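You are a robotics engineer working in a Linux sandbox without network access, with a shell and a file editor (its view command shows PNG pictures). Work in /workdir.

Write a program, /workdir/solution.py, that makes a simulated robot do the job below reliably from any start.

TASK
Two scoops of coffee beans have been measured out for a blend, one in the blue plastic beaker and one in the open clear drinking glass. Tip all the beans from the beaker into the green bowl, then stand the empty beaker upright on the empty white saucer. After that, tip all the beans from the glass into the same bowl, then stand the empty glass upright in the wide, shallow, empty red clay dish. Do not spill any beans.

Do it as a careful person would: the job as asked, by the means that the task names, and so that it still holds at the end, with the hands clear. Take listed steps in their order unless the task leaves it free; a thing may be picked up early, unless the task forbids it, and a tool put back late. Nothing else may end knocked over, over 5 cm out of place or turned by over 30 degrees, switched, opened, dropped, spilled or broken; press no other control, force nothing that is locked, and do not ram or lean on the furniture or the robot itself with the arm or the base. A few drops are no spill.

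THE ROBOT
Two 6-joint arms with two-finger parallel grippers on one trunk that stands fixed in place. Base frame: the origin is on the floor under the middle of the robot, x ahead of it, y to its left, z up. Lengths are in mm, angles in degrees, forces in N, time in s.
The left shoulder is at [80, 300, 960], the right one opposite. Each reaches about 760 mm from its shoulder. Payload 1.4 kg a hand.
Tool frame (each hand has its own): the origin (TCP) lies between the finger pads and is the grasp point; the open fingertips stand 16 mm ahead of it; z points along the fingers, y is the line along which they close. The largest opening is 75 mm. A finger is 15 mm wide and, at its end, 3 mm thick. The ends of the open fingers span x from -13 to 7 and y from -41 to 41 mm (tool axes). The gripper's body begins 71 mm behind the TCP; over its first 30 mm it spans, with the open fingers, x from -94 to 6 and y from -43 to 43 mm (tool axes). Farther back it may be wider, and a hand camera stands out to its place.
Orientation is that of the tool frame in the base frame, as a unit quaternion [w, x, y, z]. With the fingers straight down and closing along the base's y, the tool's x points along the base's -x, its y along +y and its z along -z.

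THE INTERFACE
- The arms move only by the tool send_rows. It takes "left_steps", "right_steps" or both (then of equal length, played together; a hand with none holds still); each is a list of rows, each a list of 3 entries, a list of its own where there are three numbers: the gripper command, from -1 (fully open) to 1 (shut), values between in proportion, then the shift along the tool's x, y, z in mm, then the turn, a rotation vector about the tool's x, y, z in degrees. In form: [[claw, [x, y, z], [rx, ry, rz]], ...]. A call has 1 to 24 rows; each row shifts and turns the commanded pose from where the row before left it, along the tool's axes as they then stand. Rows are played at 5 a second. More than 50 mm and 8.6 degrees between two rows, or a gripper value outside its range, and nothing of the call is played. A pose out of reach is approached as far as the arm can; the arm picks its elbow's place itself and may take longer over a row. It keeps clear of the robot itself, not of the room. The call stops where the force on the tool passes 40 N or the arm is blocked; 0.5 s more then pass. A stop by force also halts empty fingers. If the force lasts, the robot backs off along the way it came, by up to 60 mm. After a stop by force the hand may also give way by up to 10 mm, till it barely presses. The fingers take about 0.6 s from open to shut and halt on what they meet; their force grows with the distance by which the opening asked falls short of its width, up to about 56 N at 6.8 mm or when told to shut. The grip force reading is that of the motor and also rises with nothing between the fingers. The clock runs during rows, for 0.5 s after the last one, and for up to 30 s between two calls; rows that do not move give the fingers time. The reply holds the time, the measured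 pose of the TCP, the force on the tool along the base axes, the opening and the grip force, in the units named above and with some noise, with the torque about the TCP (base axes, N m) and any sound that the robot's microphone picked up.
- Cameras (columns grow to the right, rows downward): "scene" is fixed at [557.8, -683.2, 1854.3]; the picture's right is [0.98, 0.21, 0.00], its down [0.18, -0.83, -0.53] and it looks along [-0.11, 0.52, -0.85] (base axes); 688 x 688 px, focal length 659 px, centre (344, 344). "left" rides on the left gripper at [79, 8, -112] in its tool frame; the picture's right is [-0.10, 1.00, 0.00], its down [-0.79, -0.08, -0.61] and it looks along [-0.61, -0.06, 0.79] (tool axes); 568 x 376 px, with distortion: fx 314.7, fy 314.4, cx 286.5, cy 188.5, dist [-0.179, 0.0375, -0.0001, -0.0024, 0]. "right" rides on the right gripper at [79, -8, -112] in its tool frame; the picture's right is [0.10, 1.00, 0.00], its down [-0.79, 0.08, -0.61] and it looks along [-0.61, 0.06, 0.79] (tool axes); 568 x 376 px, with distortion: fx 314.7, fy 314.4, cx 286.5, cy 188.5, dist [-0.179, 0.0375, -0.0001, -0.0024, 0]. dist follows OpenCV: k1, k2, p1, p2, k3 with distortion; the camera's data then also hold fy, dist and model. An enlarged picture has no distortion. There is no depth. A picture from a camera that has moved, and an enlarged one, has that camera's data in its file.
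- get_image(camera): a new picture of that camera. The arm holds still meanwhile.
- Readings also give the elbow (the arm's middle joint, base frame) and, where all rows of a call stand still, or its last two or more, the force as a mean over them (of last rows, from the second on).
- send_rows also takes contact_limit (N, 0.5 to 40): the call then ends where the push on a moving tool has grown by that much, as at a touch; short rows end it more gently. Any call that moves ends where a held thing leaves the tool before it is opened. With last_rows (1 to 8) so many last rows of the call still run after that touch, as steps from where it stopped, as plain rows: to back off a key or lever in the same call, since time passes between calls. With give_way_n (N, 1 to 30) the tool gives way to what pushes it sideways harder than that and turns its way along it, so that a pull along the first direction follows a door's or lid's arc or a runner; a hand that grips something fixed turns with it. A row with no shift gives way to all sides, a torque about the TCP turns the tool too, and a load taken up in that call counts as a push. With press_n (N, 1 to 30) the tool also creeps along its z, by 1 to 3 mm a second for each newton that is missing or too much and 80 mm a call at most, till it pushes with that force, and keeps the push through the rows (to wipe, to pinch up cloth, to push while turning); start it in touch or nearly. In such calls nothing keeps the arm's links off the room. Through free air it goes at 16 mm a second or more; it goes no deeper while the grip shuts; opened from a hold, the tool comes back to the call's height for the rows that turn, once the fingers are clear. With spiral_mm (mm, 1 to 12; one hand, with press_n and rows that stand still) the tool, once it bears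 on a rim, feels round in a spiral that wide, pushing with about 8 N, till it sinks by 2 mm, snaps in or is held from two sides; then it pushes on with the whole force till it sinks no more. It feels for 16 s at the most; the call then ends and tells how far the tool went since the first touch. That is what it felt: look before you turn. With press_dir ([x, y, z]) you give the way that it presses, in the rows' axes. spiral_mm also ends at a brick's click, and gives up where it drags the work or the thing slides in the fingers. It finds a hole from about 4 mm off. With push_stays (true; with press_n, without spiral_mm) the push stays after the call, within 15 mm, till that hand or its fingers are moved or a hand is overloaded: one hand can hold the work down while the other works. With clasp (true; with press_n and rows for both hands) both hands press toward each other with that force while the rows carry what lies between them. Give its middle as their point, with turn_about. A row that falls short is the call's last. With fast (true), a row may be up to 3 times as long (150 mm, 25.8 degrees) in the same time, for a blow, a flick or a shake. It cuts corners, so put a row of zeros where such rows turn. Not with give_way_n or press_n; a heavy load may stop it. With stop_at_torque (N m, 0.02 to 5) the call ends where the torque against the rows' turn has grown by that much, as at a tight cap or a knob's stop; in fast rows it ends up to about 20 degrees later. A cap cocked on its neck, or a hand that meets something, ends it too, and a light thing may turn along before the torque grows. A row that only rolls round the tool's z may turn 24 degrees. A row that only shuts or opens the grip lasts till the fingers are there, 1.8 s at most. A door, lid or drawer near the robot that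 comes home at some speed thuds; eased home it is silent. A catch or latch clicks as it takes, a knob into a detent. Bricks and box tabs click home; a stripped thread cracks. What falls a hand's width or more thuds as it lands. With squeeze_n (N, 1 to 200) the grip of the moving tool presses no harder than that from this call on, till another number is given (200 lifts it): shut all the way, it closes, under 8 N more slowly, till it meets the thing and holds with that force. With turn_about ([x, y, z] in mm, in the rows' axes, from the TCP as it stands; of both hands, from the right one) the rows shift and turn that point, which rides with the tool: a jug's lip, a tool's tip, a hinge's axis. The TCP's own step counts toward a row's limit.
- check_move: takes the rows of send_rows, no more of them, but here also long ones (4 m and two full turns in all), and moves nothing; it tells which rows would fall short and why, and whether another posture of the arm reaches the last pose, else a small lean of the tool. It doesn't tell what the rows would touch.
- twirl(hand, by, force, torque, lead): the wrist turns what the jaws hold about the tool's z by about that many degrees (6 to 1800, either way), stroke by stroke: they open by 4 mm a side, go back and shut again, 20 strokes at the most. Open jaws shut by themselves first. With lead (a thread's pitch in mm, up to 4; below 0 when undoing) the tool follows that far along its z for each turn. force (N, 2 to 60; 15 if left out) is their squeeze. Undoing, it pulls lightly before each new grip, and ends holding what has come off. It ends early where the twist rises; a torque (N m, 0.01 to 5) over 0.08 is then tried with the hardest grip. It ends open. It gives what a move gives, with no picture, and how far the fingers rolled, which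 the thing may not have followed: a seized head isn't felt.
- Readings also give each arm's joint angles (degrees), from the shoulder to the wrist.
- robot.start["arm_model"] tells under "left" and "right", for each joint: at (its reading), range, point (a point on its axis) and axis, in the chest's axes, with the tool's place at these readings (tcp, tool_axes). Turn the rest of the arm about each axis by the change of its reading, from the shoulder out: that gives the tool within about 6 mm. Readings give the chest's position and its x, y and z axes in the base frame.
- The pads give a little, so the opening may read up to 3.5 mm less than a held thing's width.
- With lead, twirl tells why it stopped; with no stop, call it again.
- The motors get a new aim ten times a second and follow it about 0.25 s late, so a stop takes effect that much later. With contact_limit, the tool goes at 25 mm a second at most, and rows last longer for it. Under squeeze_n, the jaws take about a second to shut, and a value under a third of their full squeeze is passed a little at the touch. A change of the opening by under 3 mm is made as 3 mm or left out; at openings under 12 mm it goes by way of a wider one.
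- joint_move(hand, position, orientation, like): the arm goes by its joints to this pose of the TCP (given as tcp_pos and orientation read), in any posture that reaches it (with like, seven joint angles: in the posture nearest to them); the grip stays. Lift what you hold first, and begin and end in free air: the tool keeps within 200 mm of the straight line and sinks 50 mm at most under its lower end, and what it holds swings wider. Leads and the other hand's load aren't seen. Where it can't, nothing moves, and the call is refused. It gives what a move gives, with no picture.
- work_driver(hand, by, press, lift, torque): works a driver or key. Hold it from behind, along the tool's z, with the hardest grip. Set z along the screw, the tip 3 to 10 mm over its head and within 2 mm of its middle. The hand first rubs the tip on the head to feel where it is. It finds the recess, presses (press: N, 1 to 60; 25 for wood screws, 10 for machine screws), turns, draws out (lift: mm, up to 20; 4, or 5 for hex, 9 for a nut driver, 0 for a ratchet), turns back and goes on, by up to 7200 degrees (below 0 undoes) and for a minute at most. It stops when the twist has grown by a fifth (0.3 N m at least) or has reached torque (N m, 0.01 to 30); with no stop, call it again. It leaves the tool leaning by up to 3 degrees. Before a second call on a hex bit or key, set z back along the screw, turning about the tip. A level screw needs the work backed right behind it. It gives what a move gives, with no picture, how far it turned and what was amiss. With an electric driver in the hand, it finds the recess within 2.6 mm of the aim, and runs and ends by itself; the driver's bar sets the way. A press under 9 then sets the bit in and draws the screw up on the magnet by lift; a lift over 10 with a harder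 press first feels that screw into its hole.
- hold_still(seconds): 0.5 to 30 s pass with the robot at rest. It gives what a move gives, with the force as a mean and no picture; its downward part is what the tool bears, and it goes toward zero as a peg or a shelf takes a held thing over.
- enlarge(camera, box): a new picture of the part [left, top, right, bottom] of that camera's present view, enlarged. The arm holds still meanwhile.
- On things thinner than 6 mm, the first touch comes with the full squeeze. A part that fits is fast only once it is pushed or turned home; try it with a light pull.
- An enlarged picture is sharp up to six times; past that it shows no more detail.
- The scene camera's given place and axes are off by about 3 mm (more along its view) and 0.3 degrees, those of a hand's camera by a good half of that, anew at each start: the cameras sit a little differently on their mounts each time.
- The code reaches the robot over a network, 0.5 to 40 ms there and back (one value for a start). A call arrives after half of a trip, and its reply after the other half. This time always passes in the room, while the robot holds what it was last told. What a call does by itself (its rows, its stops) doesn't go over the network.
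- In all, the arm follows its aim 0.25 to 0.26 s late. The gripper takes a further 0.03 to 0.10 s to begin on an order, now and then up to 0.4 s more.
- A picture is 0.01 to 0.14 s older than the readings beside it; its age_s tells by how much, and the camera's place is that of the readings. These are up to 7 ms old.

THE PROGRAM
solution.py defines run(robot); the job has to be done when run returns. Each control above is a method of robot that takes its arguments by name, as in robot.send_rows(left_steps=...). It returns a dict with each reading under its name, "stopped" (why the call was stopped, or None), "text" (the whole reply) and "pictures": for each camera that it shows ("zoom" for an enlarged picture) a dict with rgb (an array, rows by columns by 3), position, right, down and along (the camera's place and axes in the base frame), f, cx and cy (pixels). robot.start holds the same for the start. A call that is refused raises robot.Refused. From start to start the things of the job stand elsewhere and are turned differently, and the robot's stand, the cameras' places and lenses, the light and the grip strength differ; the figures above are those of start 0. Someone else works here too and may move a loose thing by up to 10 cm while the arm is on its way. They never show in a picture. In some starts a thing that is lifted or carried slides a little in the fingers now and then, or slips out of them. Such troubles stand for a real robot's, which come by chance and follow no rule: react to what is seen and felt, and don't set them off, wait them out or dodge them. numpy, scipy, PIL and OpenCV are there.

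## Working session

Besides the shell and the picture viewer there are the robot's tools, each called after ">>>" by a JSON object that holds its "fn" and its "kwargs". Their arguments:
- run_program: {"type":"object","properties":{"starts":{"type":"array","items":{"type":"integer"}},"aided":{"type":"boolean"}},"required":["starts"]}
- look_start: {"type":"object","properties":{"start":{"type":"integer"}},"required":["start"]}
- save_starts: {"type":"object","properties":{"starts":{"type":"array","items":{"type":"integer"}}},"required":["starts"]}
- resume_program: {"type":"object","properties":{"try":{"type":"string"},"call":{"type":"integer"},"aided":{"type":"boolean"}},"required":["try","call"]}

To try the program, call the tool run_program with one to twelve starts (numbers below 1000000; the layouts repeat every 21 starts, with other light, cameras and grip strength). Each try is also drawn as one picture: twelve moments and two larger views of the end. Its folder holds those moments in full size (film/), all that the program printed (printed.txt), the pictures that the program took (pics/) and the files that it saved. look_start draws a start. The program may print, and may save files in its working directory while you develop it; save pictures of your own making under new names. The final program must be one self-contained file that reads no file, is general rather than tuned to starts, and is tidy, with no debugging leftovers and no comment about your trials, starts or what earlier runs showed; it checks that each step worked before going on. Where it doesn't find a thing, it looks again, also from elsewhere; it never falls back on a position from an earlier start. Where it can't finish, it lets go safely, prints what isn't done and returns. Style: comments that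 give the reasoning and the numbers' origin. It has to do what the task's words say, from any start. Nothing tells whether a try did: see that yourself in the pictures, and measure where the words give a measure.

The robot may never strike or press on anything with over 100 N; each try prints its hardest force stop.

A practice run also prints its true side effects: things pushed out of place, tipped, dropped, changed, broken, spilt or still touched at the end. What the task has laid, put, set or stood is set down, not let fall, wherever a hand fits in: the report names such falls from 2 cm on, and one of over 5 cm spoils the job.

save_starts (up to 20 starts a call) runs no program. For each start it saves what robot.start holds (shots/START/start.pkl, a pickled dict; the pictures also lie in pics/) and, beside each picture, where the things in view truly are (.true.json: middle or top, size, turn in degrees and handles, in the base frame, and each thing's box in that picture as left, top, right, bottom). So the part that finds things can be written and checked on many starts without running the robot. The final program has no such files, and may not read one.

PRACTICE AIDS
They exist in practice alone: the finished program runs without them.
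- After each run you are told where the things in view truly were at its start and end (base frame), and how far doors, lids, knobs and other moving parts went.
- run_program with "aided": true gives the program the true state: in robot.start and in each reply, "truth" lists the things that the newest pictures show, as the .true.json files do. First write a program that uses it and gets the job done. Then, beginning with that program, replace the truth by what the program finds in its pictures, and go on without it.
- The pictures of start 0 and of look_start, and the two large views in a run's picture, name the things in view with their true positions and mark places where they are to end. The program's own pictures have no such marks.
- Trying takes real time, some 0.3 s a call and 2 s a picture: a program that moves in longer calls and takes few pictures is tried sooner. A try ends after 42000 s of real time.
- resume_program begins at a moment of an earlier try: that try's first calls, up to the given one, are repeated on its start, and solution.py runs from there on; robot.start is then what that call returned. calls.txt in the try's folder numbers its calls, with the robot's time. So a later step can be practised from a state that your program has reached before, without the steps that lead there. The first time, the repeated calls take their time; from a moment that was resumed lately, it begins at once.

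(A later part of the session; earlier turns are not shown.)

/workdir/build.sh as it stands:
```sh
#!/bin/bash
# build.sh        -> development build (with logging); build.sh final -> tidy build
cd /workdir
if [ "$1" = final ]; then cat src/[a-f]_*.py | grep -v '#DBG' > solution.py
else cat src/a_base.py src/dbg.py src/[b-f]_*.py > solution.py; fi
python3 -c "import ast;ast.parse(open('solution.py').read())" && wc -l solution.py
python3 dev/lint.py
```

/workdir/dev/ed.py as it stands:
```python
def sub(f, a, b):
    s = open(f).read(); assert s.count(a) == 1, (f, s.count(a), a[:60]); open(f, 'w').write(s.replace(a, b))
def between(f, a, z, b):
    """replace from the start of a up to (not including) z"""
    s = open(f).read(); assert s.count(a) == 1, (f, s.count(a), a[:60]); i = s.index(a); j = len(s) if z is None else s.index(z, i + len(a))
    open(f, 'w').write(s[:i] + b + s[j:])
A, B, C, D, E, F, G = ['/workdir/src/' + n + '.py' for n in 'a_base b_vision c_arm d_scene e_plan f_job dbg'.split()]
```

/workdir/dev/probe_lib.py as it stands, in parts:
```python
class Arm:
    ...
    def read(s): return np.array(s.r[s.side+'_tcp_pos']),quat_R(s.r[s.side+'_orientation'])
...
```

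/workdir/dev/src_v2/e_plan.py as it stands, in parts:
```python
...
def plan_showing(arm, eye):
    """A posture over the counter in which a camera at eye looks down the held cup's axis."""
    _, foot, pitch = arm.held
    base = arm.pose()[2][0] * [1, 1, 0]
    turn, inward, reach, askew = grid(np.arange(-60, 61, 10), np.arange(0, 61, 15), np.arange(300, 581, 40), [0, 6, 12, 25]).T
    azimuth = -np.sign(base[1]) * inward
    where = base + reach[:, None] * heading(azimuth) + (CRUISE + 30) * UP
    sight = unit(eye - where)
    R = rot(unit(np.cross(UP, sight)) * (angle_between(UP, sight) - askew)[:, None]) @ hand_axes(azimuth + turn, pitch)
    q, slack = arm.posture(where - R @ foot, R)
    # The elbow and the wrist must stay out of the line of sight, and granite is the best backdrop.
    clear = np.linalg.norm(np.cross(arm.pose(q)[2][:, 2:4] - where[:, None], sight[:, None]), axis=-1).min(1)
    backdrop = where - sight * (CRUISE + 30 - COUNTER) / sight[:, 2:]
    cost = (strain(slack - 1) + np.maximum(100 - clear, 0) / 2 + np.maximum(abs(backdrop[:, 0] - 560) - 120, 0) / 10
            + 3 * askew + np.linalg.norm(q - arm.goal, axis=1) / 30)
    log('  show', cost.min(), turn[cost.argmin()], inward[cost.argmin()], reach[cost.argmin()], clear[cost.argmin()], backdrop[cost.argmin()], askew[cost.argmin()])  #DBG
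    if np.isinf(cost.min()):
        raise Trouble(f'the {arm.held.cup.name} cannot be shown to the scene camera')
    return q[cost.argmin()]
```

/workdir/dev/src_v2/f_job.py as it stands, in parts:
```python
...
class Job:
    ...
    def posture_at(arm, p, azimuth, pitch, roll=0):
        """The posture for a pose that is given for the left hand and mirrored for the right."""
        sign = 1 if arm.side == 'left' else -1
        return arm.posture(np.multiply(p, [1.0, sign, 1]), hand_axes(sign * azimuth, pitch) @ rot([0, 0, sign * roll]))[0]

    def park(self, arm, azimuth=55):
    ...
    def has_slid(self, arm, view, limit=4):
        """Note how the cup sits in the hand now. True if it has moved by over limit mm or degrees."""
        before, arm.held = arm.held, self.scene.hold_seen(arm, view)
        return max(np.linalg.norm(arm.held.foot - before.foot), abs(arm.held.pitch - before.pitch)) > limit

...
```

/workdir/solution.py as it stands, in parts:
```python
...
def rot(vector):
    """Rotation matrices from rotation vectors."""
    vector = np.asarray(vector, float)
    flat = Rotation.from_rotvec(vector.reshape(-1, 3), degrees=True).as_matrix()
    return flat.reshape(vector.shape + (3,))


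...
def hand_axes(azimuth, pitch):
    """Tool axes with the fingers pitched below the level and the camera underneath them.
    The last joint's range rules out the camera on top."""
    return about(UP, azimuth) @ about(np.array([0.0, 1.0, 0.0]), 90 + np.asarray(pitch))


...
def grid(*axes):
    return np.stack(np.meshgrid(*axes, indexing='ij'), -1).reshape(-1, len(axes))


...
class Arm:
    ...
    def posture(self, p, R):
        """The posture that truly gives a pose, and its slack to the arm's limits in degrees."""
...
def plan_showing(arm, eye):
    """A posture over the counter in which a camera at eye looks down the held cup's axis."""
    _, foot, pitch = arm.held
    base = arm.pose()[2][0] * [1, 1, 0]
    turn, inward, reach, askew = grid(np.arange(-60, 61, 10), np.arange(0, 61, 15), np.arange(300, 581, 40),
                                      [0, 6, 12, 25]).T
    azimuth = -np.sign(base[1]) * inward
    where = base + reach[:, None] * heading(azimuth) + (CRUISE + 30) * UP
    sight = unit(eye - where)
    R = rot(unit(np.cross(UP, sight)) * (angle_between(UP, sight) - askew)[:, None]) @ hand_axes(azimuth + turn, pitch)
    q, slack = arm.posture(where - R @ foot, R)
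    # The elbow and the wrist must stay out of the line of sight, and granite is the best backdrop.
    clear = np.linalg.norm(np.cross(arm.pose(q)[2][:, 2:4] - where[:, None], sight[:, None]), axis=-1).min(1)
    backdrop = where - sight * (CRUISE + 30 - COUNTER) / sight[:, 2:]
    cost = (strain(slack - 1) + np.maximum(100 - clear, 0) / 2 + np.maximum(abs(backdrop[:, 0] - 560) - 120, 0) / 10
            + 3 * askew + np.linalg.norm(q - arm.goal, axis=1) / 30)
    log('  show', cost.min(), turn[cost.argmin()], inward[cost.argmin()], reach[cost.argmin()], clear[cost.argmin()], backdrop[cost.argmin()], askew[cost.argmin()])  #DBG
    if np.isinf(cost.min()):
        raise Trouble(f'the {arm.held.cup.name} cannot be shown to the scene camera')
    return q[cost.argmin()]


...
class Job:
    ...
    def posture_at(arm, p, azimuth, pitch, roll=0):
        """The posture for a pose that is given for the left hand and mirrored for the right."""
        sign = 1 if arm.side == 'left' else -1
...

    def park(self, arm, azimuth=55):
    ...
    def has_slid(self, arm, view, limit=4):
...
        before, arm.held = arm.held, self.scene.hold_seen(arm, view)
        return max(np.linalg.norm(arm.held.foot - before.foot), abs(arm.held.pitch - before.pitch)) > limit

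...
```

```bash
cd /workdir && python3 - <<'EOF'
exec(open('/workdir/dev/ed.py').read())
sub(E,"    turn, inward, reach, askew = grid(np.arange(-60, 61, 10), np.arange(0, 61, 15), np.arange(300, 581, 40), [0, 6, 12, 25]).T\n",
"    turn, inward, reach, askew = grid(np.arange(-60, 61, 10), np.arange(0, 61, 15), np.arange(300, 581, 40),\n                                      [0, 6, 12, 25]).T\n")
sub(F,"        return arm.posture(np.multiply(p, [1.0, sign, 1]), hand_axes(sign * azimuth, pitch) @ rot([0, 0, sign * roll]))[0]\n",
"        R = hand_axes(sign * azimuth, pitch) @ rot([0, 0, sign * roll])\n        return arm.posture(np.multiply(p, [1.0, sign, 1]), R)[0]\n")
sub(F,'"""Note how the cup sits in the hand now. True if it has moved by over limit mm or degrees."""','"""Note how the cup now sits in the hand, and tell whether that has changed (limit: mm or degrees)."""')
for f in A,B,C,D,E,F:
    s=open(f).read().strip('\n');open(f,'w').write(('' if f==A else '\n\n')+s+'\n')
EOF
./build.sh; cat >> solution.py <<'EOF'

_plan = plan_pour
def plan_pour(arm, places, thorough): return _plan(arm, places, True)
EOF
```

```text
1295 solution.py
unknown attrs set() | unused ['time', 'REC'] []
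```

>>> {"fn": "run_program", "kwargs": {"starts": [19,40,102,5], "aided": true}}

```text
start 19: the program ran to its end; ended at 334 s after 363 calls; force stops 0; side effects: none; picture: runs/021_start19/film.png
truly, at the start (base frame, mm): tooth mug middle [520.0, 75.0, 945.0], turned -12.0 degrees; green bowl middle [647.0, -65.0, 938.0], turned 83.0 degrees; saucer middle [596.0, 334.0, 908.0], turned -37.0 degrees; juice glass middle [511.0, -174.0, 945.0], turned -77.0 degrees; clay dish middle [639.0, -341.0, 918.0], turned -76.0 degrees; cutlery top drawer middle [602.0, 350.0, 760.0], slid to 0.0 (shut 0.0, open 270.0); linen top drawer middle [601.0, -260.0, 738.0], slid to 0.0 (shut 0.0, open 270.0); cutlery second drawer middle [602.0, 350.0, 597.0], slid to 0.0 (shut 0.0, open 270.0); sauce bowl middle [770.0, 310.0, 930.0], turned 90.0 degrees; small clay dish middle [760.0, 470.0, 920.0], turned 90.0 degrees; orange half middle [790.0, -440.0, 930.0], turned 90.0 degrees; tomato middle [800.0, 180.0, 928.0], turned 88.0 degrees; linen middle drawer middle [597.0, -260.0, 512.0], slid to -0.0 (shut 0.0, open 270.0); tomato middle [802.0, 121.0, 926.0], turned 93.0 degrees
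truly, at the end (base frame, mm): tooth mug middle [592.0, 334.0, 950.0], turned 28.0 degrees; green bowl middle [647.0, -65.0, 938.0], turned 83.0 degrees; saucer middle [596.0, 334.0, 908.0], turned -37.0 degrees; juice glass middle [640.0, -342.0, 949.0], turned -103.0 degrees; clay dish middle [639.0, -341.0, 918.0], turned -76.0 degrees
truly, parts that move: cutlery top drawer slides from 0 (shut) to 270 (open) mm: 0 at the start, 0 to 0 on the way, 0 at the end; linen top drawer slides from 0 (shut) to 270 (open) mm: 0 at the start, 0 to 0 on the way, 0 at the end; cutlery second drawer slides from 0 (shut) to 270 (open) mm: 0 at the start, 0 to 0 on the way, 0 at the end; linen middle drawer slides from 0 (shut) to 270 (open) mm: -0 at the start, -0 to -0 on the way, -0 at the end; oven temperature dial turns from 0 (shut) to 260 (open) degrees: 0 at the start, 0 to 0 on the way, 0 at the end
Looking again: the beaker has slid too far and needs a new grip.
Done: the beans are in the bowl, and both cups stand in their places.

start 40: the program ran to its end; ended at 246 s after 286 calls; force stops 0; side effects: juice glass tipped; something was spilt; picture: runs/021_start40/film.png
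truly, at the start (base frame, mm): tooth mug middle [520.0, 75.0, 945.0], turned -12.0 degrees; green bowl middle [647.0, -65.0, 938.0], turned 83.0 degrees; saucer middle [596.0, 334.0, 908.0], turned -37.0 degrees; juice glass middle [511.0, -174.0, 945.0], turned -77.0 degrees; clay dish middle [639.0, -341.0, 918.0], turned -76.0 degrees; cutlery top drawer middle [602.0, 350.0, 760.0], slid to 0.0 (shut 0.0, open 270.0); linen top drawer middle [601.0, -260.0, 738.0], slid to 0.0 (shut 0.0, open 270.0); cutlery second drawer middle [602.0, 350.0, 597.0], slid to 0.0 (shut 0.0, open 270.0); sauce bowl middle [770.0, 310.0, 930.0], turned 90.0 degrees; small clay dish middle [760.0, 470.0, 920.0], turned 90.0 degrees; orange half middle [790.0, -440.0, 930.0], turned 90.0 degrees; tomato middle [800.0, 180.0, 928.0], turned 88.0 degrees; linen middle drawer middle [597.0, -260.0, 512.0], slid to -0.0 (shut 0.0, open 270.0); tomato middle [802.0, 121.0, 926.0], turned 93.0 degrees
truly, at the end (base frame, mm): tooth mug middle [592.0, 333.0, 950.0], turned 19.0 degrees; green bowl middle [647.0, -65.0, 938.0], turned 83.0 degrees; saucer middle [596.0, 334.0, 908.0], turned -37.0 degrees; juice glass middle [507.0, -88.0, 931.0], turned -85.0 degrees; clay dish middle [639.0, -341.0, 918.0], turned -76.0 degrees; spray bottle trigger middle [300.0, 733.0, 1125.0], turned to -0.0 degrees (shut 0.0, open 20.0); spray bottle middle [300.0, 770.0, 1035.0], turned 90.0 degrees; oven temperature dial middle [203.0, 707.0, 795.0], turned to 0.0 degrees (shut 0.0, open 260.0); croquette middle [63.0, 790.0, 915.0], turned 91.0 degrees; plate of croquettes middle [30.0, 790.0, 908.0], turned 90.0 degrees; deep fryer heat dial middle [185.0, 933.0, 990.0], turned to 270.0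 degrees (shut 270.0, open 0.0)
truly, parts that move: cutlery top drawer slides from 0 (shut) to 270 (open) mm: 0 at the start, 0 to 0 on the way, 0 at the end; linen top drawer slides from 0 (shut) to 270 (open) mm: 0 at the start, 0 to 0 on the way, 0 at the end; cutlery second drawer slides from 0 (shut) to 270 (open) mm: 0 at the start, 0 to 0 on the way, 0 at the end; linen middle drawer slides from 0 (shut) to 270 (open) mm: -0 at the start, -0 to -0 on the way, -0 at the end; spray bottle trigger turns from 0 (shut) to 20 (open) degrees: -0 at the start, -0 to -0 on the way, -0 at the end; oven temperature dial turns from 0 (shut) to 260 (open) degrees: 0 at the start, 0 to 0 on the way, 0 at the end; deep fryer heat dial turns from 270 (shut) to 0 (open) degrees: 270 at the start, 270 to 270 on the way, 270 at the end
Looking again: the glass slipped out of the fingers.
Giving up: no upright glass is to be seen.
Not done: the glass has not been emptied into the bowl.
Not done: the glass has not been seen standing on the dish.

start 102: the program ran to its end; ended at 280 s after 294 calls; force stops 0; side effects: none; picture: runs/021_start102/film.png
truly, at the start (base frame, mm): tooth mug middle [571.0, 204.0, 945.0], turned -59.0 degrees; green bowl middle [648.0, 8.0, 938.0], turned 48.0 degrees; saucer middle [690.0, 200.0, 908.0], turned 90.0 degrees; juice glass middle [538.0, -166.0, 945.0], turned 129.0 degrees; clay dish middle [618.0, -310.0, 918.0], turned -89.0 degrees; cutlery top drawer middle [652.0, 300.0, 760.0], slid to 0.0 (shut 0.0, open 270.0); linen top drawer middle [651.0, -310.0, 738.0], slid to 0.0 (shut 0.0, open 270.0); cutlery second drawer middle [652.0, 300.0, 597.0], slid to 0.0 (shut 0.0, open 270.0); sauce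 bowl middle [820.0, 260.0, 930.0], turned 90.0 degrees; linen middle drawer middle [647.0, -310.0, 512.0], slid to -0.0 (shut 0.0, open 270.0)
truly, at the end (base frame, mm): tooth mug middle [692.0, 200.0, 950.0], turned -58.0 degrees; green bowl middle [648.0, 8.0, 938.0], turned 48.0 degrees; saucer middle [690.0, 200.0, 908.0], turned 90.0 degrees; juice glass middle [619.0, -309.0, 949.0], turned 111.0 degrees; clay dish middle [618.0, -310.0, 918.0], turned -89.0 degrees
truly, parts that move: cutlery top drawer slides from 0 (shut) to 270 (open) mm: 0 at the start, 0 to 0 on the way, 0 at the end; linen top drawer slides from 0 (shut) to 270 (open) mm: 0 at the start, 0 to 0 on the way, 0 at the end; cutlery second drawer slides from 0 (shut) to 270 (open) mm: 0 at the start, 0 to 0 on the way, 0 at the end; linen middle drawer slides from 0 (shut) to 270 (open) mm: -0 at the start, -0 to -0 on the way, -0 at the end
Done: the beans are in the bowl, and both cups stand in their places.

start 5: the program ran to its end; ended at 286 s after 305 calls; force stops 0; side effects: none; picture: runs/021_start5/film.png
truly, at the start (base frame, mm): tooth mug middle [671.0, 74.0, 945.0], turned 157.0 degrees; green bowl middle [604.0, -85.0, 938.0], turned -53.0 degrees; saucer middle [550.0, 226.0, 908.0], turned -30.0 degrees; juice glass middle [514.0, -252.0, 945.0], turned 117.0 degrees; clay dish middle [659.0, -369.0, 918.0], turned 102.0 degrees; cutlery top drawer middle [602.0, 250.0, 760.0], slid to 0.0 (shut 0.0, open 270.0); linen top drawer middle [601.0, -360.0, 738.0], slid to 0.0 (shut 0.0, open 270.0); cutlery second drawer middle [602.0, 250.0, 597.0], slid to 0.0 (shut 0.0, open 270.0); small clay dish middle [760.0, 370.0, 920.0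], turned 90.0 degrees; sauce bowl middle [770.0, 210.0, 930.0], turned 90.0 degrees; spray bottle middle [300.0, 670.0, 1035.0], turned 90.0 degrees; spray bottle trigger middle [300.0, 633.0, 1125.0], turned to -0.0 degrees (shut 0.0, open 20.0)
truly, at the end (base frame, mm): tooth mug middle [553.0, 223.0, 950.0], turned 169.0 degrees; green bowl middle [604.0, -85.0, 938.0], turned -53.0 degrees; saucer middle [550.0, 226.0, 908.0], turned -31.0 degrees; juice glass middle [659.0, -370.0, 949.0], turned 104.0 degrees; clay dish middle [659.0, -369.0, 918.0], turned 102.0 degrees; spray bottle trigger middle [300.0, 633.0, 1125.0], turned to -0.0 degrees (shut 0.0, open 20.0); spray bottle middle [300.0, 670.0, 1035.0], turned 90.0 degrees; croquette middle [63.0, 690.0, 915.0], turned 91.0 degrees; oven temperature dial middle [203.0, 607.0, 795.0], turned to 0.0 degrees (shut 0.0, open 260.0); croquette middle [28.0, 688.0, 916.0], turned 91.0 degrees; plate of croquettes middle [30.0, 690.0, 908.0], turned 90.0 degrees; oven mode dial middle [-137.0, 607.0, 795.0], turned to 0.0 degrees (shut 0.0, open 270.0)
truly, parts that move: cutlery top drawer slides from 0 (shut) to 270 (open) mm: 0 at the start, 0 to 0 on the way, 0 at the end; linen top drawer slides from 0 (shut) to 270 (open) mm: 0 at the start, 0 to 0 on the way, 0 at the end; cutlery second drawer slides from 0 (shut) to 270 (open) mm: 0 at the start, 0 to 0 on the way, 0 at the end; spray bottle trigger turns from 0 (shut) to 20 (open) degrees: -0 at the start, -0 to -0 on the way, -0 at the end; oven mode dial turns from 0 (shut) to 270 (open) degrees: 0 at the start, 0 to 0 on the way, 0 at the end; oven temperature dial turns from 0 (shut) to 260 (open) degrees: 0 at the start, 0 to 0 on the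 way, 0 at the end
Done: the beans are in the bowl, and both cups stand in their places.
```

```bash
cd /workdir && ls runs | tail -8 && cat dev/sum.sh && dev/sum.sh 021_start40 | cut -c1-220 | tail -40
```

```text
020_start102
020_start107
020_start19
020_start4
021_start102
021_start19
021_start40
021_start5
#!/bin/bash
for r in "$@"; do echo "== $r"; grep -e 'STATE \(in\|lifted\|shaken\|high\|hover\|pressed\|left\)' -e ' hold' -e SETBACK -e EMPTY -e ' pour' runs/$r/log.txt | sed -e 's/ bowl \[.*//' -e 's/array//' -e 's/ step.*spout/ spout/' -e 's/ pull.*rise/ rise/' -e 's/ slack.*//' -e 's/ was .*//' | tr -s ' ' | cut -c1-150; done
== 021_start40
STATE in (([2. , 0.3, 8.8]), 0, [520.0, 75.0, 945.0], [900.0, 990.0]) believed None 0.0
 hold beaker [51.5 0.8 28.5] 22.1 rating 0.72
STATE lifted (([12.1, 1.5, 9.9]), 8, [512.0, 81.0, 1081.0], [1032.0, 1130.0]) believed [ 9.8 0. 11.5] 6.8
 pour 162.03 to 135 spout 70,65,70,80,85 rise 58,20,47,64,89
 hold beaker [52.7 0.8 27.6] 21.1 rating 0.77
STATE shaken (([ 8.1, 4.7, 11.6]), 134, [648.0, -75.0, 1130.0], [1069.0, 1190.0]) believed [10.7 0. 11.4] 137.13
 hold beaker [49.4 0.8 30.1] 26.1 rating 0.77
EMPTY? beaker 1.0 1.0 0.93
STATE high (([11.7, 2.9, 8.8]), 3, [590.0, 334.0, 1010.0], [963.0, 1057.0]) believed [ 9. 0. 10.3] 6.29
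 hold beaker [51.7 1.5 27.4] 23.1 rating 0.73
STATE hover (([10.8, 1.9, 7.9]), 2, [591.0, 332.0, 967.0], [921.0, 1014.0]) believed [10.3 0. 9.8] 1.07
STATE pressed (([10.8, 2.7, 8.2]), 3, [594.0, 333.0, 951.0], [904.0, 998.0]) believed [10.3 0. 9.8] 1.86
STATE left (([-4.4, -0.9, 70. ]), 0, [592.0, 333.0, 950.0], [905.0, 995.0]) believed None 0.0
STATE in (([4.2, 0.5, 8.2]), 0, [511.0, -174.0, 945.0], [900.0, 990.0]) believed None 0.0
SETBACK the glass slipped out of the fingers
```

```bash
cd /workdir && wc -l src/*.py && cat src/f_job.py
```

```text
  212 src/a_base.py
  129 src/b_vision.py
  298 src/c_arm.py
  183 src/d_scene.py
   25 src/dbg.py
  121 src/e_plan.py
  327 src/f_job.py
 1295 total


# ---------------------------------------------------------------- the job

# Ways to take a cup: cost, the hand's pitch, and the TCP's height on the cup. The cups widen upward,
# so the fingers bear above the TCP: taken any higher, a cup hangs from its rim, where it swivels and
# slides. A flat hand pours farthest, but its camera must clear what lies below.
GRASPS = (0, 28, 52), (3, 34, 51), (7, 40, 54), (12, 45, 60)
# In N: enough against swivelling, while a much harder grip squeezes a tapered cup up and out.
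SQUEEZE = {BEAKER: 25, GLASS: 33}
TRIES = 12


class Job:
    def __init__(self, robot):
        self.robot = robot
        self.arms = {side: Arm(robot, side) for side in ('left', 'right')}
        self.scene = None
        self.taken_from = None
        self.pours = {BEAKER: 0, GLASS: 0}
        self.seated = set()
        self.arrived = set()  # the cups whose beans have shown in the bowl

    # ---- looking

    @staticmethod
    def posture_at(arm, p, azimuth, pitch, roll=0):
        """The posture for a pose that is given for the left hand and mirrored for the right."""
        sign = 1 if arm.side == 'left' else -1
        R = hand_axes(sign * azimuth, pitch) @ rot([0, 0, sign * roll])
        return arm.posture(np.multiply(p, [1.0, sign, 1]), R)[0]

    def park(self, arm, azimuth=55):
        """Fold the arm and swing it outward, out of the scene camera's sight lines."""
        q = self.posture_at(arm, [60, 300, 1045] + 225 * heading(azimuth), azimuth, 42)
        if abs(arm.cruising(q) - arm.goal).max() > 3:
            arm.travel(q)

    def calibrate(self, arm):
        """Sight the granite with the wrist rolled both ways, which tells the joints' errors from
        the camera's. The later poses are spares for when glare spoils a sighting."""
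        for pose in (([430, 250, 1090], -8, 55), ([540, 170, 1150], -15, 20, 85), ([520, 250, 1150], 10, 20, -85),
                     ([420, 120, 1100], -30, 55), ([430, 330, 1100], 10, 55, -40), ([400, 50, 1120], -20, 45, 40)):
            if len(arm.sightings) < 3:
                arm.travel(self.posture_at(arm, *pose))
                arm.look(self.scene.counter)
        if not arm.sightings:
            raise Trouble(f'the {arm.side} hand cannot find its bearings')

    def find(self, thing):
        """Look near where it was, then everywhere, then with the arms elsewhere, then from the hands."""
        scene, last = self.scene, self.scene.places.get(thing)
        if last is not None and scene.search(scene.overhead, thing, last):
            return
        for azimuth in 55, 0:
            for arm in self.arms.values():
                self.park(arm, azimuth)
            if scene.search(scene.overhead, thing):
                return
        for arm in self.arms.values():
            if arm.held:
                continue
            self.calibrate(arm)
            for azimuth in -45, -20, 5:
                if thing not in scene.places:
                    arm.travel(self.posture_at(arm, [60, 300, 1060] + 350 * heading(azimuth), azimuth, 68))
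                    scene.search((arm.side, arm.look(scene.counter)), thing)
            self.park(arm)
            if thing in scene.places:
                scene.pinpoint(thing)
                return
        raise Trouble(f'no upright {thing.name} is to be seen')

    def survey(self):
        """With the free arms out of the way, bring the places of all things up to date."""
        for arm in self.arms.values():
            if arm.held:
                arm.travel(arm.goal)
            else:
                self.park(arm)
        in_hand = [arm.held.cup for arm in self.arms.values() if arm.held]
        for thing in THINGS:
            if thing not in in_hand and not (thing in self.scene.places and self.scene.in_place(thing)):
                self.find(thing)
        log('PLACES', {t.name: p.round(1).tolist() for t, p in self.scene.places.items()})  #DBG

    def steady_look(self, arm):
        arm.settle()
        view = arm.look(self.scene.counter); keep(self.scene, arm, "hand", view); return view  #DBG
        return arm.look(self.scene.counter)

    def has_slid(self, arm, view, limit=4):
        """Note how the cup now sits in the hand, and tell whether that has changed (limit: mm or degrees)."""
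        before, arm.held = arm.held, self.scene.hold_seen(arm, view)
        return max(np.linalg.norm(arm.held.foot - before.foot), abs(arm.held.pitch - before.pitch)) > limit

    # ---- the steps

    def take(self, arm, cup):
        scene = self.scene
        self.calibrate(arm)
        foot, others = scene.places[cup], {thing: at for thing, at in scene.places.items() if thing is not cup}
        # The TCP stays 5 mm short of the cup's axis, which still leaves the pads well across it.
        holds = [(cost, Held(cup, np.array([5, 0, -height]) @ hand_axes(0, pitch), pitch))
                 for cost, pitch, height in GRASPS]
        p, R = plan_reach(arm, foot, holds, others)
        q = arm.posture(backed_off(p, R, STAND_OFF), R)[0]
        arm.travel(q)
        # Look just before the camera, and then the fingers, come down to the level of the rims.
        for height, things in (75, scene.places), (45, [cup]):
            arm.play([arm.lifted(q, height)], mm=14)
            scene.verify(things)
        arm.play([q], mm=10)
        scene.verify([cup], cup, self.steady_look(arm))
        for distance in 28, 0:  # at 28 mm the fingers still have 10 mm to spare on each side
            arm.line(backed_off(p, R, distance), R)
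            scene.verify([cup], cup, self.steady_look(arm))
        state(self, arm, cup, 'in')  #DBG
        arm.grip(SHUT, squeeze_n=SQUEEZE[cup])
        if not 2 * cup.radius - 10 < arm.opening < 2 * cup.radius + 1:
            raise Setback(f'the fingers missed the {cup.name}')
        p, R, _ = arm.pose()
        arm.held = Held(cup, (foot - p) @ R * [1, 0, 1], np.degrees(np.arcsin(-R[2, 2])))
        self.taken_from = scene.places.pop(cup)
        arm.play([arm.cruising(arm.goal)], mm=10)
        self.has_slid(arm, self.steady_look(arm))
        state(self, arm, cup, 'lifted')  #DBG

    def aim_pour(self, arm):
        """Tip the cup over the bowl by 65 degrees, where no bean moves yet. Returns the whole path."""
        scene, cup = self.scene, arm.held.cup
        for limit in 4, 8, 10, 10:  # a cup that creeps never comes to rest, and the bowl is wide enough
            if not arm.held.firm:
                break
            path = plan_pour(arm, scene.places, thorough=self.pours[cup] > 0)
            arm.travel(path[0])
            arm.settle(1)
            scene.verify(scene.places)
            arm.play(path[:3], mm=12, degrees=4)
            view = self.steady_look(arm)
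            if not self.has_slid(arm, view, limit):
                scene.verify([BOWL], BOWL, view)
                return path
        self.grip_anew(arm)

    def pour(self, arm):
        cup, path = arm.held.cup, self.aim_pour(arm)
        way_back = list(path[2::-1])
        try:
            for tilt, q in zip(TILTS[3:], path[3:]):
                arm.play([q], mm=6, degrees=1.5)  # slowly, so that the beans trickle rather than rush
                way_back.insert(0, q)
                arm.settle(1)
                state(self, arm, cup, 'tilt')  #DBG
                if tilt < 100:  # until then most of the beans can still be held back
                    self.scene.verify([BOWL])
            self.shake(arm)
            state(self, arm, cup, 'shaken')  #DBG
            self.pours[cup] += 1
        finally:
            # Whatever happened, right the cup over the bowl; higher, as friction now drags the other way.
            arm.play(arm.lifted(np.array(way_back), 15), mm=14, degrees=5)

    @staticmethod
    def shake(arm):
        """Jog the tipped cup to and fro, which loosens the beans that friction holds. The soft arm
        makes little of such quick rows: it takes 25 mm to stir a bean, and these are 35."""
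        arm.play([arm.lifted(arm.goal, 14)], mm=6)  # shaken free of friction, the arm sags by up to 12 mm
        swings = np.r_[0.5, -0.8, 1.1, -1.4, [1.7, -1.7] * 7, np.zeros(5)]
        arm.send(arm.goal + np.outer(swings, SWING))

    def beans_left(self, arm):
        """Show the scene camera the inside of the cup, against three slightly different backdrops."""
        q = plan_showing(arm, self.scene.overhead[1].p)
        arm.travel(q)
        self.has_slid(arm, self.steady_look(arm))
        darkest = [self.scene.darkest_on_floor(arm)]
        for swing in -2, 2:
            arm.travel(q + swing * SWING)
            darkest.append(self.scene.darkest_on_floor(arm))
        log('EMPTY?', arm.held.cup.name, *darkest)  #DBG
        return np.median(darkest) < 0.5  # beans give up to 0.4, a bare floor 0.6 or more

    def set_down(self, arm, foot, seat=None):
        scene, cup = self.scene, arm.held.cup
        for measured in False, True:
            # Should the cup have swivelled so far that the camera would land first, it may be set
            # down leaning a little: it rocks upright from 25 degrees and more.
            holds = [(lean * 3, arm.held._replace(pitch=arm.held.pitch + lean)) for lean in (0, 3, 6, 10, 15)]
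            p, R = plan_reach(arm, foot, holds, scene.places)
            p = p - 3 * heading(azimuth_of(R[:, 2]))  # on landing, the wrist gives and pushes the cup on
            q = arm.posture(p, R)[0]
            if not measured:
                arm.travel(q)
                scene.verify(scene.places)
            arm.play([arm.lifted(q, 60)], mm=10)  # above the dish's rim, which would hide the foot
            view = self.steady_look(arm)
            scene.verify([seat] if seat else [], seat, view)
            state(self, arm, cup, 'high')  #DBG
            if measured or not self.has_slid(arm, view):
                break
        arm.play([arm.lifted(q, 16)], mm=8)
        scene.verify([seat] if seat else [], seat, self.steady_look(arm))
        q = arm.posture(p, R)[0]  # by the newest calibration
        state(self, arm, cup, 'hover')  #DBG
        # The forces are too rough to feel the landing, but the hand stops following its command.
        # The soft arm presses with only about 2 N for each centimetre that it lags.
        for depth in range(6, 37, 5):
            arm.play([arm.lifted(q, -depth)], mm=2.5)
            if arm.pose()[0][2] - arm.pose(arm.goal)[0][2] > 9:
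                break
        state(self, arm, cup, 'pressed')  #DBG
        if abs(arm.pose()[0][2] - p[2]) > 17:  # half way up to the dish's rim
            raise Setback(f'the {cup.name} did not land where it should')
        arm.relax()
        arm.grip(SHUT)
        state(self, arm, cup, 'down')  #DBG
        scene.places[cup], arm.held = foot, None
        arm.grip(OPEN)
        p, R, _ = arm.pose()
        arm.line(backed_off(p, R, STAND_OFF), R)
        state(self, arm, cup, 'left')  #DBG

    @staticmethod
    def let_go(arm):
        """Free the hand where it is. Its next move is straight up, which drags nothing over."""
        arm.relax()
        arm.grip(OPEN)

    def put_aside(self, arm):
        """Stand the cup on the counter, as near to where it came from as there is room."""
        spots = self.taken_from * [1, 1, 0] + grid(*[np.arange(-150, 151, 10)] * 2, [COUNTER])
        cost = np.linalg.norm(spots - self.taken_from, axis=1)
        # Only between the known things is the counter sure to be bare.
        known = np.array([self.taken_from, *self.scene.places.values()])
        cost[((spots < known.min(0)) | (spots > known.max(0))).any(1)] = np.inf
        for thing, foot in self.scene.places.items():
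            cost[np.linalg.norm(spots - foot, axis=1) < thing.radius + arm.held.cup.radius + 20] = np.inf
        self.set_down(arm, spots[cost.argmin()])

    def grip_anew(self, arm):
        name = arm.held.cup.name
        self.put_aside(arm)
        raise Setback(f'the {name} has slid too far and needs a new grip')

    def serve(self, cup, seat):
        """Empty a cup and stand it on its seat. After a setback, look afresh and go on from there."""
        scene, arm = self.scene, self.arms[cup.side]
        play = min(seat.profile[0][0] - cup.profile[0][0] + 2, 20)  # as far as the seat's floor is flat
        self.seated.discard(cup)
        for _ in range(TRIES):
            try:
                self.survey()
                if cup in scene.emptied and not arm.held:
                    if np.linalg.norm((scene.places[cup] - scene.places[seat])[:2]) < play:
                        self.seated.add(cup)
                        return
                if not arm.held:
                    self.take(arm, cup)
                while cup not in scene.emptied:
                    if self.pours[cup] and not self.beans_left(arm):
                        scene.emptied.add(cup)
                    elif self.pours[cup] < 3:
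                        self.pour(arm)
                    else:  # a dark spot that three pours have not shifted is more likely a shadow
                        print(f'Something dark still shows in the {cup.name}; it may not be empty.')
                        scene.emptied.add(cup)
                if arm.held.height < seat.height + 4:  # the fingers would land on the seat's rim
                    self.grip_anew(arm)
                self.set_down(arm, scene.places[seat] + seat.floor * UP, seat)
            except Setback as setback:
                print(f'Looking again: {setback}.')
                log('SETBACK', setback)  #DBG
                if not arm.held:
                    self.let_go(arm)
        raise Trouble(f'too many setbacks with the {cup.name}')

    def work(self):
        for arm in self.arms.values():
            # The hands start beside the counter's front edge and below its top.
            p, R, _ = arm.pose()
            arm.line(p + [-40, 0, 80], R, mm=20)
            arm.play([self.posture_at(arm, [290, 300, 1040], 0, 45)])
            self.park(arm)
        self.scene = Scene(self.robot, self.arms)
        heap = 0
        for cup, seat in zip(CUPS, SEATS):
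            self.serve(cup, seat)
            before, heap = heap, self.scene.heap_seen()
            log('HEAP', heap)  #DBG
            if heap > before + 100:  # two beans' worth, as the bowl's wall can hide most of the heap
                self.arrived.add(cup)
        self.serve(BEAKER, SAUCER)  # only looks, unless the beaker was disturbed since

    def wind_up(self):
        """Stand down whatever is held and take the hands clear."""
        for arm in self.arms.values():
            try:
                if arm.held:
                    self.put_aside(arm)
                else:
                    self.let_go(arm)
                self.park(arm)
            except (Trouble, self.robot.Refused) as trouble:
                print(f'The {arm.side} hand stays where it is: {trouble}.')

    def report(self):
        for cup, seat in zip(CUPS, SEATS):
            if not (self.scene and cup in self.scene.emptied):
                print(f'Not done: the {cup.name} has not been emptied into the bowl.')
            elif cup not in self.arrived:
                print(f'Not sure: the beans from the {cup.name} have not been seen in the bowl.')
            if cup not in self.seated:
                print(f'Not done: the {cup.name} has not been seen standing on the {seat.name}.')
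        if self.seated == self.arrived == set(CUPS):
            print('Done: the beans are in the bowl, and both cups stand in their places.')


def run(robot):
    job = Job(robot)
    try:
        job.work()
    except (Trouble, robot.Refused) as trouble:
        print(f'Giving up: {trouble}.')
        job.wind_up()
    job.report()
    finish(job)  #DBG
```

```bash
cd /workdir && ls runs/021_start40 runs/021_start40/film | head -50; cat runs/021_start40/printed.txt | cut -c1-200; tail -22 runs/021_start40/log.txt | cut -c1-220; wc -l runs/021_start40/calls.txt; ls runs/021_start40/pics | tail -30
```

```text
runs/021_start40:
calls.txt
film
film.png
log.txt
pics
printed.txt
rec.pkl
solution.py

runs/021_start40/film:
00_0s.png
01_15s.png
02_43s.png
03_54s.png
04_71s.png
05_88s.png
06_110s.png
07_132s.png
08_164s.png
09_183s.png
10_218s.png
11_246s.png
Looking again: the glass slipped out of the fingers.
Giving up: no upright glass is to be seen.
Not done: the glass has not been emptied into the bowl.
Not done: the glass has not been seen standing on the dish.
  search right glass [440.5 -97.5 900. ] hint 0.37 edge 0.36 477.95 rating 0.36
  search right glass [ 795. -161.  900.] hint 0.37 edge 0.58 224.95 rating 0.46
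  search right glass [514.5 -97.5 900. ] hint 0.31 edge 0.31 475.8 rating 0.31
    r t 230.6 n 9 at [ 385.5 -178.6 1051.3] miss [-3.3  1.7 -8.7] [0.4 0.6 1.  0.2 0.1 0.4] q [17.7 14.1 72.6 76.6 87.5  0.3] droop [0. 0. 0. 0. 0. 0.] F [-4.2, 0.0, -1.7] op 74.6  
  sight right [17.7 14.1 72.6 76.6 87.5  0.3] innov [-0.3  0.9 -0.1] [-0.1  0.1  0.2] sd [0.2 0.2 0.2 0.  0.  0. ]
  search right glass [ 582.5 -299.5  900. ] hint 0.49 edge 0.39 442.74 rating 0.07
  search right glass [ 603.5 -381.   900. ] hint 0.43 edge 0.23 436.5 rating 0.07
  search right glass [ 534.5 -383.   900. ] hint 0.4 edge 0.29 315.66 rating 0.28
  search right glass [510.  -87.5 900. ] hint 0.37 edge 0.29 330.09 rating 0.29
  search right glass [409.  205.5 900. ] hint 0.33 edge 0.35 427.74 rating 0.25
    r t 236.7 n 9 at [ 406.  -327.8 1051.6] miss [-2.7  2.7 -8.4] [0.5 0.4 1.2 0.1 0.4 0.4] q [-5.5 14.8 71.8 76.6 88.7  1.9] droop [0. 0. 0. 0. 0. 0.] F [-5.3, 0.4, -4.2] op 74.6  
  sight right [-5.5 14.8 71.8 76.6 88.7  1.9] innov [ 0.7  0.7 -0.2] [0.1 0.1 0.1] sd [0.2 0.3 0.2 0.  0.  0. ]
  search right glass [ 435.5 -135.   900. ] hint 0.39 edge 0.4 406.61 rating 0.21
  search right glass [510.5 -59.5 900. ] hint 0.38 edge 0.39 393.14 rating 0.39
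  search right glass [533.5 -24.5 900. ] hint 0.35 edge 0.33 345.42 rating 0.33
  search right glass [627.    4.5 900. ] hint 0.34 edge 0.29 346.88 rating 0.25
  search right glass [ 496.5 -557.   900. ] hint 0.34 edge 0.29 494.45 rating 0.23
    r t 243.3 n 15 at [ 187.6 -483.9 1046.4] miss [-1.4  0.4  1.5] [ 0.9  0.1 -0.5  0.7  1.6 -0.2] q [-48.1 -39.2 125.5  49.2  95.3   5.8] droop [0. 0. 0. 0. 0. 0.] F [3.3, 0.6, 3.6] op 74.6  
    l t 244.4 n 3 at [ 191.1  491.7 1049.1] miss [ 1.1  2.8 -0.7] [-0.3  0.5  0.1 -0.7 -0.2 -0.5] q [-48.4 -42.5 126.6  46.6  98.2   1.5] droop [0. 0. 0. 0. 0. 0.] F [-0.5, -0.9, -1.1] op 75.0  
    r t 245.6 n 3 at [ 187.2 -483.1 1045.5] miss [-0.4  0.8 -0.9] [0.8 0.1 0.  0.3 1.1 0. ] q [-47.3 -39.1 125.5  49.5  96.4   5.8] droop [0. 0. 0. 0. 0. 0.] F [-1.3, -1.4, -1.1] op 74.6  
errors [ -1.    0.9  -0.3  -0.3  -3.4   1.5 -10.    7.   -1.7   0.1  -0.9   0.7   0.6   2.7   0.5  -1.3  -0.    0.   -0. ]
errors [  0.4   0.4   0.5  -3.8   1.4  -2.1 -20.9   5.5   1.7  -0.1  -0.8   0.7   0.5  -1.8  -0.5   0.2  -0.1   0.    0. ]
286 runs/021_start40/calls.txt
297_right.json
297_right.png
298_zoom.json
298_zoom.png
299_zoom.json
299_zoom.png
300_zoom.json
300_zoom.png
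301_zoom.json
301_zoom.png
302_zoom.json
302_zoom.png
303_zoom.json
303_zoom.png
304_zoom.json
304_zoom.png
305_zoom.json
305_zoom.png
310_zoom.json
310_zoom.png
311_zoom.json
311_zoom.png
312_zoom.json
312_zoom.png
313_zoom.json
313_zoom.png
314_zoom.json
314_zoom.png
315_zoom.json
315_zoom.png
```

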